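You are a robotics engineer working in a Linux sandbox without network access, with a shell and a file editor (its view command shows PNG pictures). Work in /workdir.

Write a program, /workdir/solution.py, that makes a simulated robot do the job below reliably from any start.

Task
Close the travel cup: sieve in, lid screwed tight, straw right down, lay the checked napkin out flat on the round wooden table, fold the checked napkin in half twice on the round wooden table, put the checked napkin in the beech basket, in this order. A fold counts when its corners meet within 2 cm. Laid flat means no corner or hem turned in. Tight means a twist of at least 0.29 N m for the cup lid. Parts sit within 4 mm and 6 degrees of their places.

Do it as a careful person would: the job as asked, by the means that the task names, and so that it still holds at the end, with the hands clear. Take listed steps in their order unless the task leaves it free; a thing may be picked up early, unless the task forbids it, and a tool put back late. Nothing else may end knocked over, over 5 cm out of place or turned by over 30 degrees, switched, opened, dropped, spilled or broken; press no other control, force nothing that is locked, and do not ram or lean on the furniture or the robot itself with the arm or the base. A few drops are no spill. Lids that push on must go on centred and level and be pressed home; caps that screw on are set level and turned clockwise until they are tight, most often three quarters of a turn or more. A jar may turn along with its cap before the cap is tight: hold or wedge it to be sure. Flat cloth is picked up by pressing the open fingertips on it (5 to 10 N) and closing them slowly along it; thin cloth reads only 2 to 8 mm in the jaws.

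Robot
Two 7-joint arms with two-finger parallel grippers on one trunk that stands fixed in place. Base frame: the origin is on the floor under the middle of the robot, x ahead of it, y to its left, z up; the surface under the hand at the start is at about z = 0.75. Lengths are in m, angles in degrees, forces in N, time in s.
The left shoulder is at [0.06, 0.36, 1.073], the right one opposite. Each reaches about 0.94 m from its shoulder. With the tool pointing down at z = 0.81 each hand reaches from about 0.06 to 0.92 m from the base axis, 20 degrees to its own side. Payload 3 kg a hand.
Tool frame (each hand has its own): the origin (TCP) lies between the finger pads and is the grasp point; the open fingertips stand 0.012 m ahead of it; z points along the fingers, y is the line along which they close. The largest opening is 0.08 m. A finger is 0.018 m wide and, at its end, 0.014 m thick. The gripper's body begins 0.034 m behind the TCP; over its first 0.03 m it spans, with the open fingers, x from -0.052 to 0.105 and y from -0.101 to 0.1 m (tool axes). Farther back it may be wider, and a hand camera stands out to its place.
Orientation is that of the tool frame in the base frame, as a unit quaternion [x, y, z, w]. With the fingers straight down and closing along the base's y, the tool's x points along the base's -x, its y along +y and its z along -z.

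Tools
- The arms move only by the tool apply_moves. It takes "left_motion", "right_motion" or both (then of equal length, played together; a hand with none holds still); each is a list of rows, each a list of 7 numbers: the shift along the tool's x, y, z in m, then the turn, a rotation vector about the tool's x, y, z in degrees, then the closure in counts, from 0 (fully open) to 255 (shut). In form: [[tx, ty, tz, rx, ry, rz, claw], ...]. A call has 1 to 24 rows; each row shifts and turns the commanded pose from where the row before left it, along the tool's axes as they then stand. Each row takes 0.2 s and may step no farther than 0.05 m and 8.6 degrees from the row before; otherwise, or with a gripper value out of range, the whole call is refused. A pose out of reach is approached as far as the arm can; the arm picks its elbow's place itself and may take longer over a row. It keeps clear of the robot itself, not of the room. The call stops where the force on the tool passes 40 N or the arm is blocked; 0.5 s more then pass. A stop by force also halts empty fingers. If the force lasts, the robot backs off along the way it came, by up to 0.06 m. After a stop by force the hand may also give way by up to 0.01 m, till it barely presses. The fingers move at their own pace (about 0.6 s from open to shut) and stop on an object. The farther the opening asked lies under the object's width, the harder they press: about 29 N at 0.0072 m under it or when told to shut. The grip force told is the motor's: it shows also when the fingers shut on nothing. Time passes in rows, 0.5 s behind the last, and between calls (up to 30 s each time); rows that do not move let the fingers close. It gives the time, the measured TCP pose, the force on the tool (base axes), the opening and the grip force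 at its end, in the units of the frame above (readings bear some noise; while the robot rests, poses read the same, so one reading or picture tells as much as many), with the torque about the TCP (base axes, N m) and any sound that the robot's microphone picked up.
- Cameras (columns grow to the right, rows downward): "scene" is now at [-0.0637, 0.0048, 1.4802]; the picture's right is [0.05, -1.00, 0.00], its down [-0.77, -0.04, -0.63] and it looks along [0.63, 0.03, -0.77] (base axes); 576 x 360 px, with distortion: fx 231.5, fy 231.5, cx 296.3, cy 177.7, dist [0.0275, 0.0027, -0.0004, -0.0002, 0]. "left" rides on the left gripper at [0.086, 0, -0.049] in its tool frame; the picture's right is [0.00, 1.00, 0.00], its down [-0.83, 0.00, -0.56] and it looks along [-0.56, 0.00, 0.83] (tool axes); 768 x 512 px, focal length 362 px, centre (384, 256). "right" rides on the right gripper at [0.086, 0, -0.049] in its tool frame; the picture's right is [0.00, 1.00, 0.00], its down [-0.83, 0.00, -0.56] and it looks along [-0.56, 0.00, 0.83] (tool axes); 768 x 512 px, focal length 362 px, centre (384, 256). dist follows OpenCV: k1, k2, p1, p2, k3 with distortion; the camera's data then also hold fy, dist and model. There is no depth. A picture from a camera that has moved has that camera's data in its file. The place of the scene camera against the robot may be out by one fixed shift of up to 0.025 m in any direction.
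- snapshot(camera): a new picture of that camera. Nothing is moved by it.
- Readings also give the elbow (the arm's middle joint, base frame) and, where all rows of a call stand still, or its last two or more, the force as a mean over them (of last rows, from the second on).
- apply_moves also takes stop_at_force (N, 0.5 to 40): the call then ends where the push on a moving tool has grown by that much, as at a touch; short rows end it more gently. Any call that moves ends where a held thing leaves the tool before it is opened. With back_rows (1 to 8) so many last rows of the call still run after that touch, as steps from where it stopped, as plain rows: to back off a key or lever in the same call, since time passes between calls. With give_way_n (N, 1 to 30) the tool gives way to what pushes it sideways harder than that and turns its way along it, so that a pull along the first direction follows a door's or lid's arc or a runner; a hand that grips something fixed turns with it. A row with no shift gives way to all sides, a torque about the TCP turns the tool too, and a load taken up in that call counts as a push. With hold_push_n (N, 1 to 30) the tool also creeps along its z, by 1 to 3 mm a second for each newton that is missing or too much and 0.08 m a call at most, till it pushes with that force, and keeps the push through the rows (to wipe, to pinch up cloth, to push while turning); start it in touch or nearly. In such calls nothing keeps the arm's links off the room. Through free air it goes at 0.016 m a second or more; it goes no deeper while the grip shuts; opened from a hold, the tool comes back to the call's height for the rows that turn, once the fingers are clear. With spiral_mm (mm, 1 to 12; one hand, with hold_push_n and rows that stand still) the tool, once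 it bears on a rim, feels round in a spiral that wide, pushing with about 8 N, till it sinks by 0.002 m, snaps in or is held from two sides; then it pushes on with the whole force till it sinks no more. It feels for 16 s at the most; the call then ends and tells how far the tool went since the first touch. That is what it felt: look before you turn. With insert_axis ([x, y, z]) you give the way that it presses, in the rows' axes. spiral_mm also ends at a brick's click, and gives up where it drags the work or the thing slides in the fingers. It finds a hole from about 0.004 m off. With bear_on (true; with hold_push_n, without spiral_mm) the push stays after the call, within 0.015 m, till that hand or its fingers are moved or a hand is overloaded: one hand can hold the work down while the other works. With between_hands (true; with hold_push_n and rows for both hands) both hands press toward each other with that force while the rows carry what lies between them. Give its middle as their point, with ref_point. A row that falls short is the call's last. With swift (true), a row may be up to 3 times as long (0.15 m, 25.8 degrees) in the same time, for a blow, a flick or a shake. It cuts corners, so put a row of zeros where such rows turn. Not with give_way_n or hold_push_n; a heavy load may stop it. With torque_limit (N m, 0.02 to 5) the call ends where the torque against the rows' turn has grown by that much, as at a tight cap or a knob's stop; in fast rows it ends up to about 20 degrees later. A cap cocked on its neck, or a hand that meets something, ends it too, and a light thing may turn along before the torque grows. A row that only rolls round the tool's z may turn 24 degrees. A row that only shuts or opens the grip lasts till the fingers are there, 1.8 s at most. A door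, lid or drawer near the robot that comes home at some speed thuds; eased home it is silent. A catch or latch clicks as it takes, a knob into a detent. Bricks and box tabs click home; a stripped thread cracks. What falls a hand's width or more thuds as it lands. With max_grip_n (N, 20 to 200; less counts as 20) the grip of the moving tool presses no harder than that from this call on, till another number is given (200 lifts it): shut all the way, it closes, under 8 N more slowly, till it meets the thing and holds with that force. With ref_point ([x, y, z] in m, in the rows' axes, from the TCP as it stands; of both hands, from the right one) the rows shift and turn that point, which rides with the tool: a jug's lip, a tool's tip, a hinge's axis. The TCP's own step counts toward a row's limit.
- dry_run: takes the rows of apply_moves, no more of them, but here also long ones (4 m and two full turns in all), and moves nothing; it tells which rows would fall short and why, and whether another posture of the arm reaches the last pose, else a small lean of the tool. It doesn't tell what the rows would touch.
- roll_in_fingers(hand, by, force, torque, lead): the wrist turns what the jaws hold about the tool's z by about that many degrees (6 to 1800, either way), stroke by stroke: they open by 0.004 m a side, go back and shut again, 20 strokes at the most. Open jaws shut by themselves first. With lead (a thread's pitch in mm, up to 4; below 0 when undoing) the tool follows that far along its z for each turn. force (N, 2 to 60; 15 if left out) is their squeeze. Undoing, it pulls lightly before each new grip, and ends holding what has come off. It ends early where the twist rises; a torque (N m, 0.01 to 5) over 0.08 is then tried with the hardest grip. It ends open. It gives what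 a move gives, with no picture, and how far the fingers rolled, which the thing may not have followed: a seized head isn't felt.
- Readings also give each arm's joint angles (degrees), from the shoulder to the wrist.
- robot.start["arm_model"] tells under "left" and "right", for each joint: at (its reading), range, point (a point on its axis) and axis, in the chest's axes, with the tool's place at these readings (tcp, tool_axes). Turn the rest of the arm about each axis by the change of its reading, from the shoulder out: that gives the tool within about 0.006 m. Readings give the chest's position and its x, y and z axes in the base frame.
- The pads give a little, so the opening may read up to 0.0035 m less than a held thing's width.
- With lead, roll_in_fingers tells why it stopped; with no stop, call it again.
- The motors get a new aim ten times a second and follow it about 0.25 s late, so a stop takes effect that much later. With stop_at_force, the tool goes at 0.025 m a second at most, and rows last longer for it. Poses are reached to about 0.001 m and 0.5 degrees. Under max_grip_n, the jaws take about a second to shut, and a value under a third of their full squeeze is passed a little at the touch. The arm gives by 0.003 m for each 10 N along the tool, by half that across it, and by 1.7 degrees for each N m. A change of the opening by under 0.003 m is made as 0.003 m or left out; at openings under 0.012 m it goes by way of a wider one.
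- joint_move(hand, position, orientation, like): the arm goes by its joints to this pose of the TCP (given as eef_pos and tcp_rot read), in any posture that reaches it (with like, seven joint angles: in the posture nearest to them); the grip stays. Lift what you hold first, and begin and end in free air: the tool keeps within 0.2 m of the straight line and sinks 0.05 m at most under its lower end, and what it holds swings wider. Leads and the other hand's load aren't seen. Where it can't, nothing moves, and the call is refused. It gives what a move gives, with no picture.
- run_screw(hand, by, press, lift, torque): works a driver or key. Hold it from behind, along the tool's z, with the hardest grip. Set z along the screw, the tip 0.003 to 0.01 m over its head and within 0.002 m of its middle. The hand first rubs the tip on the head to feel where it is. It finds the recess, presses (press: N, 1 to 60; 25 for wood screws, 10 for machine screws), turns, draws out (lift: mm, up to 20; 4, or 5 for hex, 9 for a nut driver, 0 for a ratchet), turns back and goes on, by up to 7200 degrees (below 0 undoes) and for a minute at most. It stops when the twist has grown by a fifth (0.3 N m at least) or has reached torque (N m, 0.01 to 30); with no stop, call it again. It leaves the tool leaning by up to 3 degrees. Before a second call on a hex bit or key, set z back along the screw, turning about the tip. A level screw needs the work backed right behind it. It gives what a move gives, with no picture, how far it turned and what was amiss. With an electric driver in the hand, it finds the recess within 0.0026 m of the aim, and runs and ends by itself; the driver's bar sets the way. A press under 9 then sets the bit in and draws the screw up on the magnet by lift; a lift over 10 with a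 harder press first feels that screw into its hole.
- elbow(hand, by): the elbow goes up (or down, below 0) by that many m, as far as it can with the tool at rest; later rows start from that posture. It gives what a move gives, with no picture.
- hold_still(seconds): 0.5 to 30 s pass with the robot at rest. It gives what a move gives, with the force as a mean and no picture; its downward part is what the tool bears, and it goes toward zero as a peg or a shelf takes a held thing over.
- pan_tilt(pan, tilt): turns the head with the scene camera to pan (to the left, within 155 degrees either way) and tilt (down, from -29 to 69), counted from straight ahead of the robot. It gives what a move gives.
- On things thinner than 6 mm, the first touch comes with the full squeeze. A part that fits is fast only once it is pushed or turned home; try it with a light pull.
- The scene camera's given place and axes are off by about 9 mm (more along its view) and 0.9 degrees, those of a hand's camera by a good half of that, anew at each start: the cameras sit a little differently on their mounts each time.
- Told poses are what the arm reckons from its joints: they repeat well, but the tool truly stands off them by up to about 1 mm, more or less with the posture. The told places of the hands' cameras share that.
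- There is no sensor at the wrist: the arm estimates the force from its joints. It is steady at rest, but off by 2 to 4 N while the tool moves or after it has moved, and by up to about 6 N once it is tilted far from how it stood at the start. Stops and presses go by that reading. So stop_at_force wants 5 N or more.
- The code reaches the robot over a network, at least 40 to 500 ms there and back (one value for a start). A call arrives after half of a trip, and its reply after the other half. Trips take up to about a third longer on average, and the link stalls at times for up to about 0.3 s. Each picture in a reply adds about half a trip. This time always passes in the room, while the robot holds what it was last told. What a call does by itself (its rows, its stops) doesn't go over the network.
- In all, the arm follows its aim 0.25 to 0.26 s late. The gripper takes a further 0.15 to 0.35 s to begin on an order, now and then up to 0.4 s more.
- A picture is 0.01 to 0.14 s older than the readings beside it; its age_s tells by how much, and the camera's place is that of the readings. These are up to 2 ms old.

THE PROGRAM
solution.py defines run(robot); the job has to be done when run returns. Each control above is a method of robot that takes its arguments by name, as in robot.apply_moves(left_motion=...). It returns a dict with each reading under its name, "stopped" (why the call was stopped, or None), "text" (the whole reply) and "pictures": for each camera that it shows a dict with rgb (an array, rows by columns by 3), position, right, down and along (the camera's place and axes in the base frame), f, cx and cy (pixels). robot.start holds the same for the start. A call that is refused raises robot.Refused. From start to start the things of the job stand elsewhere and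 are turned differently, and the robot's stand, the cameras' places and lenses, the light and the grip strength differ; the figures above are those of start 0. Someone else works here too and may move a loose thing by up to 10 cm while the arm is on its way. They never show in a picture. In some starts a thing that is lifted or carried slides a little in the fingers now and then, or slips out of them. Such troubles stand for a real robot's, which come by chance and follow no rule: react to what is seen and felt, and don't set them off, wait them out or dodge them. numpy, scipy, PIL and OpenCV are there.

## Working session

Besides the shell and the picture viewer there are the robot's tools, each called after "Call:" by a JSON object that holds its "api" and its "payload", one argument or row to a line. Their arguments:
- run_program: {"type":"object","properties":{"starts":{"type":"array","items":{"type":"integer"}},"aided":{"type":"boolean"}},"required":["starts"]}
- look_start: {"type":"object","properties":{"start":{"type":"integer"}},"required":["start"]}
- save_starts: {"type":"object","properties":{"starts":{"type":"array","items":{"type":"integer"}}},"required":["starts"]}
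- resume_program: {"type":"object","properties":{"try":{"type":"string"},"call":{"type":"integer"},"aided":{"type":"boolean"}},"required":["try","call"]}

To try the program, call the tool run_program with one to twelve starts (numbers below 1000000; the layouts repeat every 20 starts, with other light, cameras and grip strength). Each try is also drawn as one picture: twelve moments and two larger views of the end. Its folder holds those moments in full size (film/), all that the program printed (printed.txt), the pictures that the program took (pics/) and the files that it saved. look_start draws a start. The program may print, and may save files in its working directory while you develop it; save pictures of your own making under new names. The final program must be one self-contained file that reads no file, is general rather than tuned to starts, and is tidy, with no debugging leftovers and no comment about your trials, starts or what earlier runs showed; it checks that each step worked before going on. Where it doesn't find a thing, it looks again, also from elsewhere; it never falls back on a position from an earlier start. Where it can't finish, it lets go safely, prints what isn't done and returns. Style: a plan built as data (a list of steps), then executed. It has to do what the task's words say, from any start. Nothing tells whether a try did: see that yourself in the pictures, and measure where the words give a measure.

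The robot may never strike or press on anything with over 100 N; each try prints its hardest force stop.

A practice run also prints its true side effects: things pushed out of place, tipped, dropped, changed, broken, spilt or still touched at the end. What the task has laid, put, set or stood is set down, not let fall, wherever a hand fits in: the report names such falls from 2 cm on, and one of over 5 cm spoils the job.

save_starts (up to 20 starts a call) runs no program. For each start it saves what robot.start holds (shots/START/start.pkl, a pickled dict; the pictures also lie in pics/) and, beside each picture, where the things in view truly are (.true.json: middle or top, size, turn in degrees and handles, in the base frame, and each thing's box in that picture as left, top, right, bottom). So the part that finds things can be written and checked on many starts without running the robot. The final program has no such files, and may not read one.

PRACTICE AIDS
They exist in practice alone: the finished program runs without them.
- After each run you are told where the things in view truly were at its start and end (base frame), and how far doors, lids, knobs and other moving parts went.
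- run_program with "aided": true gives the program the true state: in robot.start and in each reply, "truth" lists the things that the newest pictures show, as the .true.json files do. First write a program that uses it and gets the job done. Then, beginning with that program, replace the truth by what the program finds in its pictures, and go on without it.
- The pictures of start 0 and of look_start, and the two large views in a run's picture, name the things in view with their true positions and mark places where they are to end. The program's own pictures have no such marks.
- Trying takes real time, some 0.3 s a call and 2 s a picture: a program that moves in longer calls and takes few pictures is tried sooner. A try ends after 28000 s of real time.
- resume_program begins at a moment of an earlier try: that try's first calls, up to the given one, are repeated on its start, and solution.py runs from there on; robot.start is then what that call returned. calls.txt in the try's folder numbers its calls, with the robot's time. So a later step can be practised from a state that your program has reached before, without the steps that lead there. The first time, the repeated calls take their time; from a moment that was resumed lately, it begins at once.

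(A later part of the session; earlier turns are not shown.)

View /workdir/tmp/m.png

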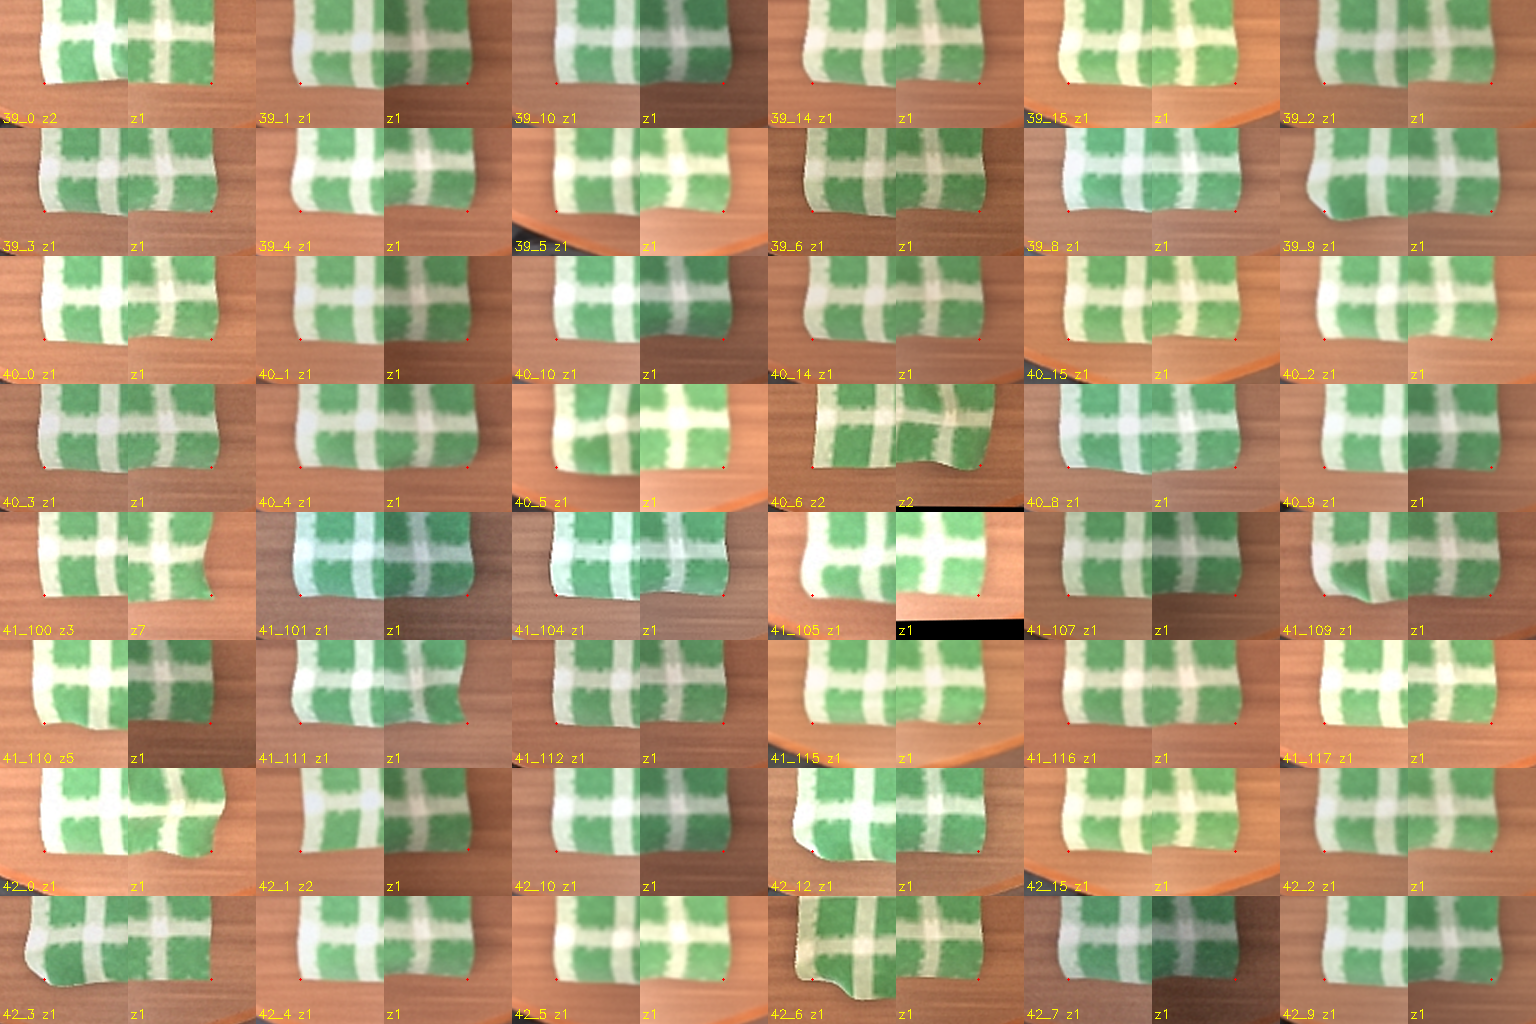

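```bash
cd /workdir; wc -l src/*.py; cat src/h_cloth.py
```

```text
    87 src/a_head.py
   266 src/b_vision.py
    63 src/c_things.py
   143 src/d_napkin.py
   225 src/e_arms.py
   139 src/f_scene.py
   313 src/g_cup.py
   693 src/h_cloth.py
    53 src/y_plan.py
    70 src/z_practice.py
  2052 total

# ---------------------------------------------------------------- the napkin's steps

TOUCH = TABLE + 0.016
HELD = TABLE + 0.028
HALF = NAPKIN / 2
BASKET_FLOOR = TABLE + 0.005
CRAMPED = 0.37  # nearer than this to its shoulder, a hand presses unsteadily


def square_outline(long, wide):
    corners = rectangle(long, wide, 0.001)
    return np.vstack([corners[::8], hull(corners, corners[:, :2], 40)[0]])


def best_choice(cost, bounds):
    return differential_evolution(cost, bounds, popsize=8, maxiter=40, tol=0, atol=3e-5, polish=False, seed=0).x


def side_by_side(middle, z, azimuth, half, pitch=0.0, splay=0.0, **more):
    """Waypoints for both hands, abreast of each other and with their cameras outward.

    `pitch` leans the fingers forward; `splay` leans the wrists apart, the right one 3 degrees less than the left.
    """
    forward, left = unit(azimuth), unit(azimuth + 90)
    leans = {"left": -splay * left, "right": max(splay - 3, 0) * left}
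    return {hand: dict(to=at(middle + SIDE[hand] * half * left, z), azimuth=azimuth + 90 * SIDE[hand],
                       lean=pitch * forward + leans[hand], **more) for hand in HANDS}


def by_hand(*stages):
    """Turn stages that give each hand a waypoint into a list of waypoints for each hand."""
    return {hand: [stage[hand] for stage in stages] for hand in stages[0]}


class NapkinWork:
    """Flattens, folds and stows the napkin.

    The work is done in a lane: the free square of the table that lies nearest to the robot.
    """

    CORNER_INSET, CORNER_SPAN = 0.013, 0.04
    PINCH_INSET, PINCH_SPAN, PINCH_PUSH = 0.011, 0.049, 14
    END_INSET, END_SPAN, END_PUSH, END_TILT = 0.015, 0.078, 22, 0.7
    SHORT_FLAP, USUAL_FLAP, LONG_FLAP, CARRY, LAY_INSET = 0.048, 0.069, 0.084, 0.055, 0.013
    LAYING = np.array([(0, 0.335), (0.003, 0.30), (0.135, 0.195), (0.24, 0.095), (0.298, 0.05), (0.313, 0.035)])
    STROKE_PUSH, DRAW_PUSH, DRAW_TILT = 14, 12, 0.8
    OVERHANG, EDGE_LEAN, EDGE_GAP = 0.044, 50, 0.012

    def __init__(self, arms, scene):
        self.arms, self.scene = arms, scene
        self.centre, self.azimuth, self.seen, self.white = None, 0.0, None, {}
        self.fold_azimuth, self.loose_corner, self.floor, self.elbow = 0.0, None, TABLE, ELBOW_UP

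    # -- looking

    def lane(self, along, across=0.0, z=TABLE):
        return at(self.centre + along * unit(self.azimuth) + across * unit(self.azimuth + 90), z)

    def choose_lane(self):
        square, near = square_outline(NAPKIN, NAPKIN), self.scene.napkin_place if self.centre is None else self.centre

        def cost(choice):
            gap = self.scene.free(placed(square, np.r_[choice[:2], 0, 0, 0, choice[2]])).min()
            return -min(gap, 0.012) + 0.02 * length(choice[:2]) + 1e-4 * abs(choice[2])

        choice = best_choice(cost, [(near[0] - 0.15, near[0] + 0.15), (near[1] - 0.2, near[1] + 0.2), (-20, 20)])
        self.centre, self.azimuth = at(choice, TABLE), choice[2]

    def napkin_in(self, view, height=0.001, near=None):
        others, colour = (self.scene.bodies().values(), pale) if self.floor == TABLE else ((), unwooden)
        return Napkin(view, self.scene.napkin_place if near is None else near, others, self.floor + height, colour)

    def look(self, target=None, distance=0.42, height=0.001):
        """Look down on the whole napkin with the right hand, from elsewhere if the first view misses some of it."""
        target = self.lane(0) if target is None else at(target, TABLE)
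        self.keep_left_clear()
        self.set_elbow(ELBOW_UP)
        self.seen = None
        for farther in (0.0, 0.05, 0.12):
            sight = looking_at(target, distance + farther, self.azimuth + 180, 24, 10)
            view = self.scene.view_from("right", dict(sight, jaws=OPEN))
            for name in ("tray", "basket", "lid"):
                self.scene.watch(view, name)
            try:
                self.seen = self.napkin_in(view, height)
            except Failed:
                continue
            target = self.scene.napkin_place = self.seen.middle
            if self.seen.whole:
                break
        if self.seen is None:
            raise Failed("the napkin is not to be seen")
        return self.seen

    def keep_left_clear(self):
        rest = self.lane(-0.15, 0.41, 1.0)
        if self.arms.place("left")[1] < rest[1] - 0.02:
            self.scene.travel("left", dict(to=rest, azimuth=90, lean=LEVEL, jaws=OPEN))

    def set_elbow(self, elbow):
        """Bring the right arm into a posture, unless it has that one and has not drifted far from it."""
        if elbow != self.elbow or abs(self.arms.state["right_joint angles"][2] - elbow[2]) > 70:
            self.scene.travel("right", dict(to=(0.47, -0.46, 1.0), azimuth=270, lean=LEVEL, jaws=OPEN))
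            self.arms.swing("right", elbow)
            self.elbow = elbow

    # -- handling

    def land(self, spots, push=8):
        """Set the fingertips down on their spots."""
        for hand, spot in spots.items():
            self.scene.travel(hand, dict(spot, z=TABLE + 0.085))
        self.arms.move({hand: [dict(z=spot["to"][2] + 0.02), dict(z=spot["to"][2], rows=2)]
                        for hand, spot in spots.items()})
        self.arms.press({hand: [dict(rows=4)] for hand in spots}, push)
        if max(self.arms.place(hand)[2] for hand in spots) > TOUCH + self.floor - TABLE + 0.0045:
            raise Failed("something keeps the fingers off the table")

    def slide(self, spot, azimuth, jaws, *way):
        """Draw the cloth over the table under the right hand's fingertips."""
        self.land({"right": dict(to=at(spot, TOUCH), azimuth=azimuth, lean=LEVEL, jaws=jaws)})
        self.arms.press({"right": [*way, dict(rows=1)]}, 8.5, step=0.012, turn=4)
        self.arms.go("right", dict(z=TABLE + 0.07))

    def take_up(self, spots, closing, push):
        """Land, close the jaws along the cloth and lift it a little; `closing` gives a hand's next waypoints.

        Jaws that stick on a ridge of cloth ease off and close again. Where a hand gets no hold, the cloth is spread out.
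        """
        arms = self.arms
        self.land(spots)
        for _ in range(4):
            if not arms.feel({hand: closing(hand) for hand in spots}, hold_push_n=push, max_grip_n=20):
                break
        arms.each(spots, dict(z=HELD, lean=LEVEL), dict(rows=2), max_grip_n=200)
        for hand in list(spots) * 2:
            if 0.008 < arms.width(hand) < 0.02:
                arms.go(hand, dict(z=TOUCH + 0.003, rows=2), dict(jaws=arms.width(hand) + 0.006), dict(jaws=0),
                        dict(z=HELD, rows=2), dict(rows=2))
        if not self.holds_cloth(spots):
            self.spread(spots)
            raise Failed("the fingers get no hold on the cloth")

    def spread(self, spots):
        """Put the gathered cloth down and open the jaws along it, back to the spots where they landed."""
        arms = self.arms
        arms.move({hand: [dict(z=spot["to"][2] + 0.003, lean=spot["lean"], rows=2)] for hand, spot in spots.items()})
        arms.press({hand: [dict(rows=3), dict(to=spot["to"][:2], jaws=spot["jaws"], rows=10), dict(rows=2)]
                    for hand, spot in spots.items()}, 8)
        arms.each(spots, dict(z=TABLE + 0.07))

    def holds_cloth(self, hands=HANDS):
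        return all(0.0008 < self.arms.width(hand) < 0.012 for hand in hands)

    def check_grip(self, hands=HANDS):
        if not self.holds_cloth(hands):
            raise Failed("the cloth has slipped out of the jaws")

    def scoop(self, hems, inward, span, push=12, tilt=2, z=TOUCH):
        """Take hems: one finger pins the cloth while the other comes from the bare table and gathers it."""
        def closing(hand):
            left = max(self.arms.width(hand) - 0.013, 0)
            gather = dict(jaws=0.013 if left else 0, by=left / 2 * inward, rows=1 + int(left / 0.0045))
            return [gather, dict(jaws=0, by=0.004 * inward * (self.arms.width(hand) > 0.005)), dict(rows=2)]

        spots = {}
        for hand, hem in hems.items():
            spot = reaching(hand, at(hem + (span / 2 - 0.003) * inward, z), heading(inward) + 90 * SIDE[hand],
                            np.cross(inward, UP), 0.004)
            spots[hand] = dict(spot, lean=spot["lean"] + tilt * inward, jaws=span)
        self.take_up(spots, closing, push)

    def draw_top(self, hem):
        """Pin the lower layers at a hem with one finger and draw the top layer up to it with the other."""
        way, obstacles = min(hem.short - 0.004, 0.04), self.scene.obstacles()
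        place = at(hem.place - (hem.short + 0.019) / 2 * hem.outward, TOUCH + 0.001)
        spots = [reaching("right", place, heading(hem.outward) + turn, np.cross(hem.outward, UP), 0.004)
                 for turn in (-90, 90)]
        spots = [dict(spot, lean=spot["lean"] - self.DRAW_TILT * hem.outward, jaws=hem.short + 0.014) for spot in spots]
        spot = max(spots, key=lambda spot: min(clearance(obstacles, spot), 0.006)
                   - 1e-5 * abs(wrap(spot["azimuth"] - MID_AZIMUTH["right"])))
        if clearance(obstacles, spot) > 0.003:
            self.land({"right": spot}, self.DRAW_PUSH)
            draw = dict(jaws=spot["jaws"] - way, by=way / 2 * hem.outward, rows=1 + int(way / 0.003))
            self.arms.feel({"right": [draw, dict(rows=2)]}, hold_push_n=self.DRAW_PUSH, max_grip_n=20)
            self.arms.go("right", dict(by=0.05 * UP))

    def even_out(self, hems):
        """Draw the top layer out wherever it ends short; `hems` looks how the layers meet."""
        for _ in range(3):
            hem = max(hems(), key=lambda hem: hem.short)
            if hem.short < 0.014:
                break
            self.draw_top(hem)

    def between_hands(self):
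        """The middle between the hands, the direction square to their line, and half their spacing."""
        left, right = map(self.arms.place, HANDS)
        return (left + right) / 2, heading(left - right) - 90, length(left - right) / 2

    def carrying(self, keys, step, hinged=False):
        """Waypoints for both hands through keys of (middle, height, azimuth, half spacing), leaning as reach asks."""
        keys = np.array([np.r_[middle[:2], rest] for middle, *rest in keys])
        ways = {hand: [] for hand in HANDS}
        for before, after in zip(keys, keys[1:]):
            count = 1 + int((length((after - before)[:3]) + 0.003 * abs(after - before)[3]) / step)
            for key in np.linspace(before, after, count + 1)[1:]:
                for hand, pose in side_by_side(at(key), *key[2:]).items():
                    ways[hand].append(reaching(hand, pose["to"], pose["azimuth"], unit(key[3]) if hinged else None))
        return ways

    def carry(self, *keys, step=0.025, hinged=False):
        self.arms.move(self.carrying(keys, step, hinged), step=1.5 * step)
        self.check_grip()

    def lift_off(self):
        self.arms.move({hand: [dict(by=0.05 * UP), dict(by=0.09 * UP + 0.04 * unit(self.azimuth + 135 * SIDE[hand]))]
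                        for hand in HANDS})

    # -- laying it out flat

    def shake_out(self):
        """Lift the napkin by a corner of its top layer till it hangs unfolded; lay it down along the lane's diagonal."""
        napkin = self.look(self.scene.napkin_place)
        outline, toward = napkin.outline, unit(self.azimuth + 135)
        places = (self.loose_corner, *(corner.tip for corner in napkin.corners()), outline[0])
        tip = outline[length(outline - next(place for place in places if place is not None)).argmin()]
        inward, obstacles = normed(outline[length(outline - tip) < 0.08].mean(0) - tip), self.scene.obstacles()
        square = wrap(heading(inward) - 90, MID_AZIMUTH["right"])
        spots = [dict(to=at(tip + inset * inward, TOUCH + self.floor - TABLE + 0.002), azimuth=azimuth, lean=LEVEL,
                      jaws=0.044) for inset in (0.062, 0.09, 0.12) for azimuth in range(115, 371, 15)]
        spot = max(spots, key=lambda spot: min(clearance(obstacles, spot), spare_reach("right", spot), 0.005)
                   - 0.05 * length(spot["to"] - tip) - 2e-5 * abs(spot["azimuth"] - square))
        self.take_up({"right": spot}, lambda hand: [dict(jaws=0), dict(rows=2)], 8)
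        self.loose_corner, self.floor, self.scene.napkin_place = None, TABLE, self.lane(0)
        curve = [dict(to=self.lane(0, 0, TABLE + height) + (back - 0.22) * toward) for back, height in 1.25 * self.LAYING]
        self.arms.go("right", dict(by=0.2 * UP), dict(to=self.lane(0, 0, TABLE + 0.47)),
                     dict(azimuth=self.azimuth + 225), curve[0], dict(rows=5), step=0.025, turn=6)
        self.check_grip(["right"])
        self.arms.go("right", *curve, step=0.025)
        self.arms.go("right", dict(jaws=0.06, by=0.025 * toward, rows=5), dict(rows=1), dict(z=TABLE + 0.1), step=0.01)

    def open_corners(self, napkin):
        return [corner for corner in napkin.corners() if corner.doubt < 0.48]

    def open_corner(self, napkin, hand, partner=None):
        """The open corner that suits a hand best; with a partner, one that shares a hem with it."""
        corners = [corner for corner in self.open_corners(napkin)
                   if partner is None or (corner.white_hems - partner.white_hems) % 2]
        if not corners:
            raise Failed("no corner of the napkin lies open")
        return min(corners, key=lambda corner: length(corner.tip - self.lane(-HALF, SIDE[hand] * HALF)) + corner.doubt / 3)

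    def draw_out(self, napkin):
        """Draw a corner out of the heap, to where the left hand can take it."""
        corner, toward = self.open_corner(napkin, "left"), unit(self.azimuth + 105)
        spot = corner.tip + 0.028 * unit(corner.inward)
        least = 0.11 if napkin.area < 0.6 * NAPKIN ** 2 else 0.0
        way = next((way for way in np.arange(least, 0.3, 0.005) if spare_reach(
            "left", dict(to=spot + way * toward + 0.01 * UP, azimuth=60, lean=LEVEL)) > 0.012), least)
        if way:
            self.slide(spot, corner.inward - 90, 0.012, dict(by=way * toward))
        return bool(way)

    def take_corner(self, hand, corner):
        inward = corner.inward + 45 * SIDE[hand]
        self.scoop({hand: corner.tip + self.CORNER_INSET * unit(inward - 90 * SIDE[hand])}, unit(inward), self.CORNER_SPAN)

    def drape(self):
        """Lift the held hem till the napkin hangs free, then lay it down from its far hem toward the robot."""
        arms, azimuth, half = self.arms, self.azimuth, HALF - self.CORNER_INSET
        middle, start, now = self.between_hands()
        top = (self.lane(-0.06), TABLE + 0.37, azimuth)
        self.carry((middle, HELD, start, now), (middle, TABLE + 0.05, start, min(now, half - 0.012)),
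< truncated lines 288-461 >
...way)

    def turn_strip(self, napkin):
        """Turn the strip end on to the robot and slide it to where both hands can fold it."""
        obstacles = self.scene.obstacles()
        obstacles = obstacles[length((obstacles - self.centre)[:, :2]) < 0.35]
        along, across, skew, _ = best_choice(
            lambda c: self.fold_cost(self.lane(c[0], c[1]), self.azimuth + c[2], c[3], obstacles),
            [(-0.04, 0.17), (-0.09, 0.09), (-12, 12), (0, 0.2)])
        start = (napkin.quad(self.fold_azimuth).mean(0), self.fold_azimuth)
        goal = self.scene.napkin_place, self.fold_azimuth = self.lane(along, across), self.azimuth + skew
        self.glide(square_outline(NAPKIN + 0.01, HALF + 0.005), start, goal, 270)

    def fold_twice(self):
        """Take the strip's near end by both corners and lay it on the far end."""
        self.turn_strip(self.seen)
        far = self.take_end(self.look())
        grips = self.lay_flap(far, self.carry_over(far))
        self.loose_corner = far["right"]
        self.keep_left_clear()
        for share in (0.5, 0.96, 0):
            grip, corner = ((1 - share) * places["right"] + share * places["left"] for places in (grips, far))
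            self.unroll(grip, self.fold_azimuth, (corner - grip) @ unit(self.fold_azimuth))
        self.even_out(self.packet_hems)

    def take_end(self, napkin):
        """Scoop up the strip's near end and draw it back as far as the fold needs; returns the far corners."""
        far_left, far_right, near_right, near_left = quad = napkin.quad(self.fold_azimuth)
        azimuth = self.fold_azimuth = heading(far_left + far_right - near_left - near_right)
        forward, left, obstacles = unit(azimuth), unit(azimuth + 90), self.scene.obstacles()
        drag = min(np.arange(0, 0.2, 0.004), key=lambda drag: self.fold_cost(quad.mean(0), azimuth, drag, obstacles))
        hems = {}
        for hand, corner in (("right", near_right), ("left", near_left)):
            outward = SIDE[hand] * left
            side = napkin.edge(corner + 0.04 * (forward - outward), outward, 0.035)
            hems[hand] = napkin.edge(side - self.END_INSET * outward, -forward)
        self.set_elbow(ELBOW_OUT)
        self.scoop(hems, forward, self.END_SPAN, self.END_PUSH, self.END_TILT, TOUCH + 0.001)
        middle, start, half = self.between_hands()
        self.arms.move(by_hand(side_by_side(middle - 0.3 * drag * forward, HELD, start, half - 0.0005, 0, 5),
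                               side_by_side(middle - drag * forward, HELD, start, half - 0.0005, -6, 6)), step=0.015)
        self.scene.napkin_place = quad.mean(0) - drag * forward
        return {"left": far_left - drag * forward, "right": far_right - drag * forward}

    def see_far_corners(self, far):
        """Bring the far corners up to date from the hands' cameras; returns what each of them shows of the napkin."""
        self.check_grip()
        seen = {hand: self.napkin_in(self.scene.view(hand), 0.003, far[hand]) for hand in HANDS}
        for hand, napkin in seen.items():
            tip = napkin.tip(far[hand], unit(self.fold_azimuth + 45 * SIDE[hand]))
            far[hand] = far[hand] if tip is None else tip
        return seen

    def carry_over(self, far):
        """Carry the held end over the strip and pin it down a flap's length short of the far corners.

        The flap is the cloth that the jaws have gathered; what is left of the strip tells roughly how long it is.
        Returns that length.
        """
        arms, (middle, start, half), azimuth = self.arms, self.between_hands(), self.fold_azimuth
        forward, taut, flap = unit(azimuth), arms.place("right"), self.USUAL_FLAP

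        def near_goal(back, z, pitch, splay, **more):
            self.fold_azimuth = azimuth + np.clip(wrap(heading(far["left"] - far["right"]) - 90 - azimuth), -4, 4)
            ahead, left = unit(self.fold_azimuth), unit(self.fold_azimuth + 90)
            along = (far["left"] - far["right"]) @ ahead / 2 - flap - back
            place = far["right"] + along * ahead + (self.LAY_INSET + half) * left
            return side_by_side(place, z, self.fold_azimuth, half, pitch, splay, **more)

        arms.move(by_hand(side_by_side(middle + 0.01 * forward, HELD + 0.007, start, half, -6, 6),
                          side_by_side(middle + self.CARRY * forward, HELD + self.CARRY, start, half, 0, 6),
                          near_goal(self.CARRY, TOUCH + self.CARRY, 0, 6), near_goal(0.028, TOUCH + 0.03, 4, 4),
                          {hand: dict(rows=2) for hand in HANDS}), step=0.015)
        self.see_far_corners(far)
        if NAPKIN - (far["right"] - taut) @ forward > self.USUAL_FLAP + 0.004:
            flap = self.LONG_FLAP
        arms.move(by_hand(near_goal(0.001, TOUCH + 0.005, 4, 3), near_goal(0, TOUCH + 0.003, 4, 3, rows=2)), step=0.015)
        arms.press({hand: [dict(rows=4)] for hand in HANDS}, 6)
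        return flap

    def flap_pull(self, hand, napkin, corner, about):
        """How much farther a hand should draw the held end; the checks behind its fingers tell the flap's length."""
        forward, inward = unit(self.fold_azimuth), unit(self.fold_azimuth - 90 * SIDE[hand])
        behind = at(self.arms.place(hand), TABLE + 0.004) - 0.04 * forward - 0.011 * inward
        flap = -napkin.seam(behind, -forward, inward, not self.white["left"], 1, -0.04 - about) - 0.04
        flap += np.interp(flap, (self.SHORT_FLAP, self.USUAL_FLAP), (-0.005, 0.002))
        pull = np.clip((corner - self.arms.place(hand)) @ forward - flap, 0, 0.03)
        pose = self.arms.waypoint(self.arms.aim[hand])
        while pull > 0 and clearance(self.scene.obstacles(), dict(pose, to=pose["to"] + (pull + 0.02) * forward)) < 0.004:
            pull = max(pull - 0.003, 0)
        return pull

    def lay_flap(self, far, flap):
        """Draw the held end on till its hem will meet the far one and let go of it; returns where the hands were.

        Where pinning has shoved the strip forward, a tuck lies under the fingers, which makes the flap a long one.
        """
        arms, forward, before = self.arms, unit(self.fold_azimuth), far["right"]
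        for first in (True, False):
            seen = self.see_far_corners(far)
            if first and (far["right"] - before) @ forward > 0.009:
                flap = self.LONG_FLAP
            pulls = {hand: self.flap_pull(hand, seen[hand], far[hand], flap - 0.005) for hand in HANDS}
            pulls["left"] = np.clip(pulls["left"], pulls["right"] - 0.008, pulls["right"] + 0.008)
            goals = {hand: at(arms.place(hand)) + pull * forward for hand, pull in pulls.items()}
            left = normed(goals["left"] - goals["right"])
            aside = np.clip(self.LAY_INSET - (goals["right"] - far["right"]) @ left, -0.008, 0.008)
            if max(*pulls.values(), abs(aside)) < 0.004:
                break
            arms.move({hand: [dict(z=TOUCH + 0.012, rows=2), dict(by=pull * forward + aside * left, rows=4),
                              dict(z=TOUCH + 0.003, rows=2)] for hand, pull in pulls.items()})
            arms.press({hand: [dict(rows=4)] for hand in HANDS}, 6)
        grips = {hand: arms.place(hand) for hand in HANDS}
        arms.press({hand: [dict(jaws=0.04, by=0.019 * forward + 0.001 * UP, rows=4), dict(rows=2)] for hand in HANDS}, 6)
        arms.each(HANDS, dict(z=TOUCH + 0.009, rows=2), dict(z=TOUCH + 0.06), step=0.015)
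        self.lift_off()
        return grips

    def unroll(self, place, azimuth, flap):
        """Lay the gathered hem out: one finger pins the cloth while the other strokes on, and so up to the hem."""
        arms, forward, hem = self.arms, unit(azimuth), np.clip(flap - 0.008, 0.035, 0.076)

        def stance(z, behind, ahead, pitch, rows=1):
            """The waypoint with the two fingers that far ahead of the place, and leaning forward by the pitch."""
            slope, jaws = np.sin(np.radians(pitch)), ahead - behind
            shift = (behind + jaws / 2 - 0.012 * slope) * forward + (jaws / 2 + 0.01) * abs(slope) * UP
            return dict(to=at(place, z) + shift, azimuth=azimuth - 90, lean=pitch * forward, jaws=jaws, rows=rows)

        start = (-0.05, -0.046, 0.8)
        stroke = [(-0.05, -0.015, 0.8, 4), (-0.05, 0.03, 10, 6), (-0.05, 0.03, 10), (-0.05, 0.03, 0, 3)]
        step = [(-0.05, 0.03, -5, 2), (0, 0.03, -8, 5), (0, 0.03, -8), (0, 0.03, 0.8, 2)]
        iron = [(0, hem, 0.8, 4), (0, hem, -1, 2), (0, hem, -1, 3)]
        self.land({"right": stance(TOUCH + 0.003, *start)}, self.STROKE_PUSH)
        z = arms.aim["right"][2] - stance(0, *start)["to"][2]
        arms.press({"right": [stance(z, *key) for key in stroke + step + iron]}, self.STROKE_PUSH)
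        arms.go("right", dict(by=0.01 * UP), dict(z=TOUCH + 0.06))

    def packet(self):
        """Look straight down on the corner at which the napkin's own four corners lie; returns the packet's quad."""
        napkin = self.look(self.loose_corner + 0.035 * unit(self.fold_azimuth + 135), 0.32, 0.005)
        quad = napkin.quad(self.fold_azimuth)
        self.loose_corner, self.fold_azimuth = quad[1], heading(quad[3] - quad[1]) - 135
        return quad

    def packet_hems(self):
        """How the layers meet at the loose corners of the napkin folded twice."""
        tip, white = self.packet()[1], (not self.white["left"], not self.white["far"])
        return self.seen.hems(tip, (self.fold_azimuth + 180, self.fold_azimuth + 90), white)

    def is_packet(self):
        """Whether the corners meet: the top layer neither ends short nor, by the packet's size, hides the others."""
        along, across = (hem.short for hem in self.packet_hems())
        quad = self.seen.quad(self.fold_azimuth)
        sides = length(quad - np.roll(quad, -1, 0)) - HALF
        apart = np.hypot(max(along, 2 * (sides[1] - 0.0035)), max(across, sides[0] - 0.002))
        return apart < 0.0185 and sides.max() < 0.03 and self.seen.checks >= 22

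    def is_folded_twice(self):
        return self.floor == TABLE and self.is_packet()

    # -- into the basket

    def stow(self):
        """Take the packet by its four corners together and lay it along a diagonal of the basket."""
        self.find_basket()
        edge, inward = self.slide_to_edge(self.packet())
        self.take_at_edge(edge, inward)
        self.lay_in_basket(inward)

    def find_basket(self):
        scene = self.scene
        sight = looking_at(scene.place("basket"), 0.36, self.azimuth + 180, 24, 10)
        if not scene.refind([scene.view_from("right", sight)], "basket"):
            raise Failed("the basket is not to be seen")

    def under_edge(self, edge, inward, out, height, jaws=OPEN, **more):
        """The waypoint with the right hand's lower fingertip that far outside the table's edge and above it."""
        pose = dict(azimuth=inward + 90, lean=self.EDGE_LEAN * unit(inward), jaws=jaws, **more)
        tip = edge - out * unit(inward) + height * UP
        return dict(pose, to=tip + tool_axes(pose["azimuth"], pose["lean"]) @ (0, jaws / 2, -0.012))

    def slide_to_edge(self, quad):
        """Slide the packet till its loose corners hang over the table's edge; returns that place and the way in."""
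        table, square = self.scene.place("table"), square_outline(HALF + 0.008, HALF + 0.008)
        to_middle, toward = length(quad[1] - quad.mean(0)), heading(SHOULDER["right"] - table)

        def layout(bearing, skew):
            edge, inward = table + TABLE_RADIUS * unit(bearing), bearing - 180 + skew
            return edge, inward, edge + (to_middle - self.OVERHANG) * unit(inward)

        def cost(choice):
            edge, inward, middle = layout(*choice)
            room = self.scene.free(placed(square, np.r_[middle, 0, 0, inward - 135]), 0.08).min()
            reach = spare_reach("right", self.under_edge(edge, inward, 0.045, 0))
            return -min(room, 0.012) - 0.15 * min(reach, 0.08) + 5e-5 * abs(choice[1])

        edge, inward, middle = layout(*best_choice(cost, [(toward % 360 + 5, toward % 360 + 45), (-10, 18)]))
        start, goal = (quad.mean(0), self.fold_azimuth), (middle, wrap(inward - 135, self.fold_azimuth - 90))
        self.glide(square, start, goal, 225, 0.08)
        self.scene.napkin_place, self.fold_azimuth = goal
        self.loose_corner = middle - to_middle * unit(inward)
        return edge, inward

    def take_at_edge(self, edge, inward):
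        """Hook the lower finger under the hanging corners, raise them and shut the jaws on them."""
        arms, at_edge = self.arms, partial(self.under_edge, edge, inward)
        self.scene.travel("right", dict(to=edge + 0.2 * UP + 0.05 * unit(inward), azimuth=inward + 90, jaws=OPEN))
        arms.swing("right", ELBOW_IN, at_edge(0.03, 0.11))
        arms.go("right", at_edge(0.045, 0.05), at_edge(0.048, -0.052), dict(rows=1))
        arms.feel({"right": [at_edge(0.007, -0.052)]}, stop_at_force=6)
        arms.go("right", at_edge(0.008, -0.03), at_edge(0.01, -0.012), at_edge(self.EDGE_GAP, 0.002), dict(rows=1),
                step=0.008)
        arms.go("right", at_edge(self.EDGE_GAP, 0.002, 0.013, rows=10), at_edge(self.EDGE_GAP, 0.002, 0), dict(rows=2),
                max_grip_n=200)
        arms.go("right", dict(by=0.04 * UP + 0.005 * unit(inward)), step=0.015)
        self.check_grip(["right"])

    def lay_in_basket(self, inward):
        arms, basket, flap = self.arms, self.scene.place("basket"), self.OVERHANG - self.EDGE_GAP
        hang = HALF * np.sqrt(2) - flap + 0.004
        top, near = TOUCH + hang, flap - 0.105

        def laying(azimuth):
            return [reaching("right", at(basket + along * unit(azimuth), z), azimuth + 90) for along, z in (
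                (0.135, top + 0.055), (0.135, top), (near + 0.025, TABLE + 0.055), (near, TABLE + 0.035))]

        azimuth = wrap(self.scene.poses["basket"][5] + 45, inward, 90)
        arms.go("right", dict(by=0.5 * hang * unit(inward), z=top + 0.05, lean=LEVEL), dict(rows=3), step=0.02)
        way = laying(azimuth)
        arms.go("right", way[0], dict(rows=4), *way[1:], step=0.015, turn=5)
        self.check_grip(["right"])
        arms.go("right", dict(jaws=0.03, by=-0.012 * unit(azimuth), rows=6), dict(rows=2), dict(z=TABLE + 0.1))
        self.floor, self.scene.napkin_place = BASKET_FLOOR, basket
        self.loose_corner, self.fold_azimuth = basket - 0.12 * unit(azimuth), azimuth - 135

    def is_stowed(self):
        return self.is_packet() and self.scene.outside("basket", self.seen.outline).max() < -0.002

    def let_go(self):
        """Set down whatever cloth the hands hold, open them and raise them."""
        arms = self.arms
        for hand in HANDS:
            if 0.0008 < arms.width(hand) < 0.02 and arms.aim[hand][2] > HELD + 0.03:
                arms.feel({hand: [dict(z=HELD + 0.03)]}, stop_at_force=10)
        arms.feel({hand: [dict(jaws=0.05), dict(rows=3), dict(z=max(arms.aim[hand][2], 0.88))] for hand in HANDS})
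```

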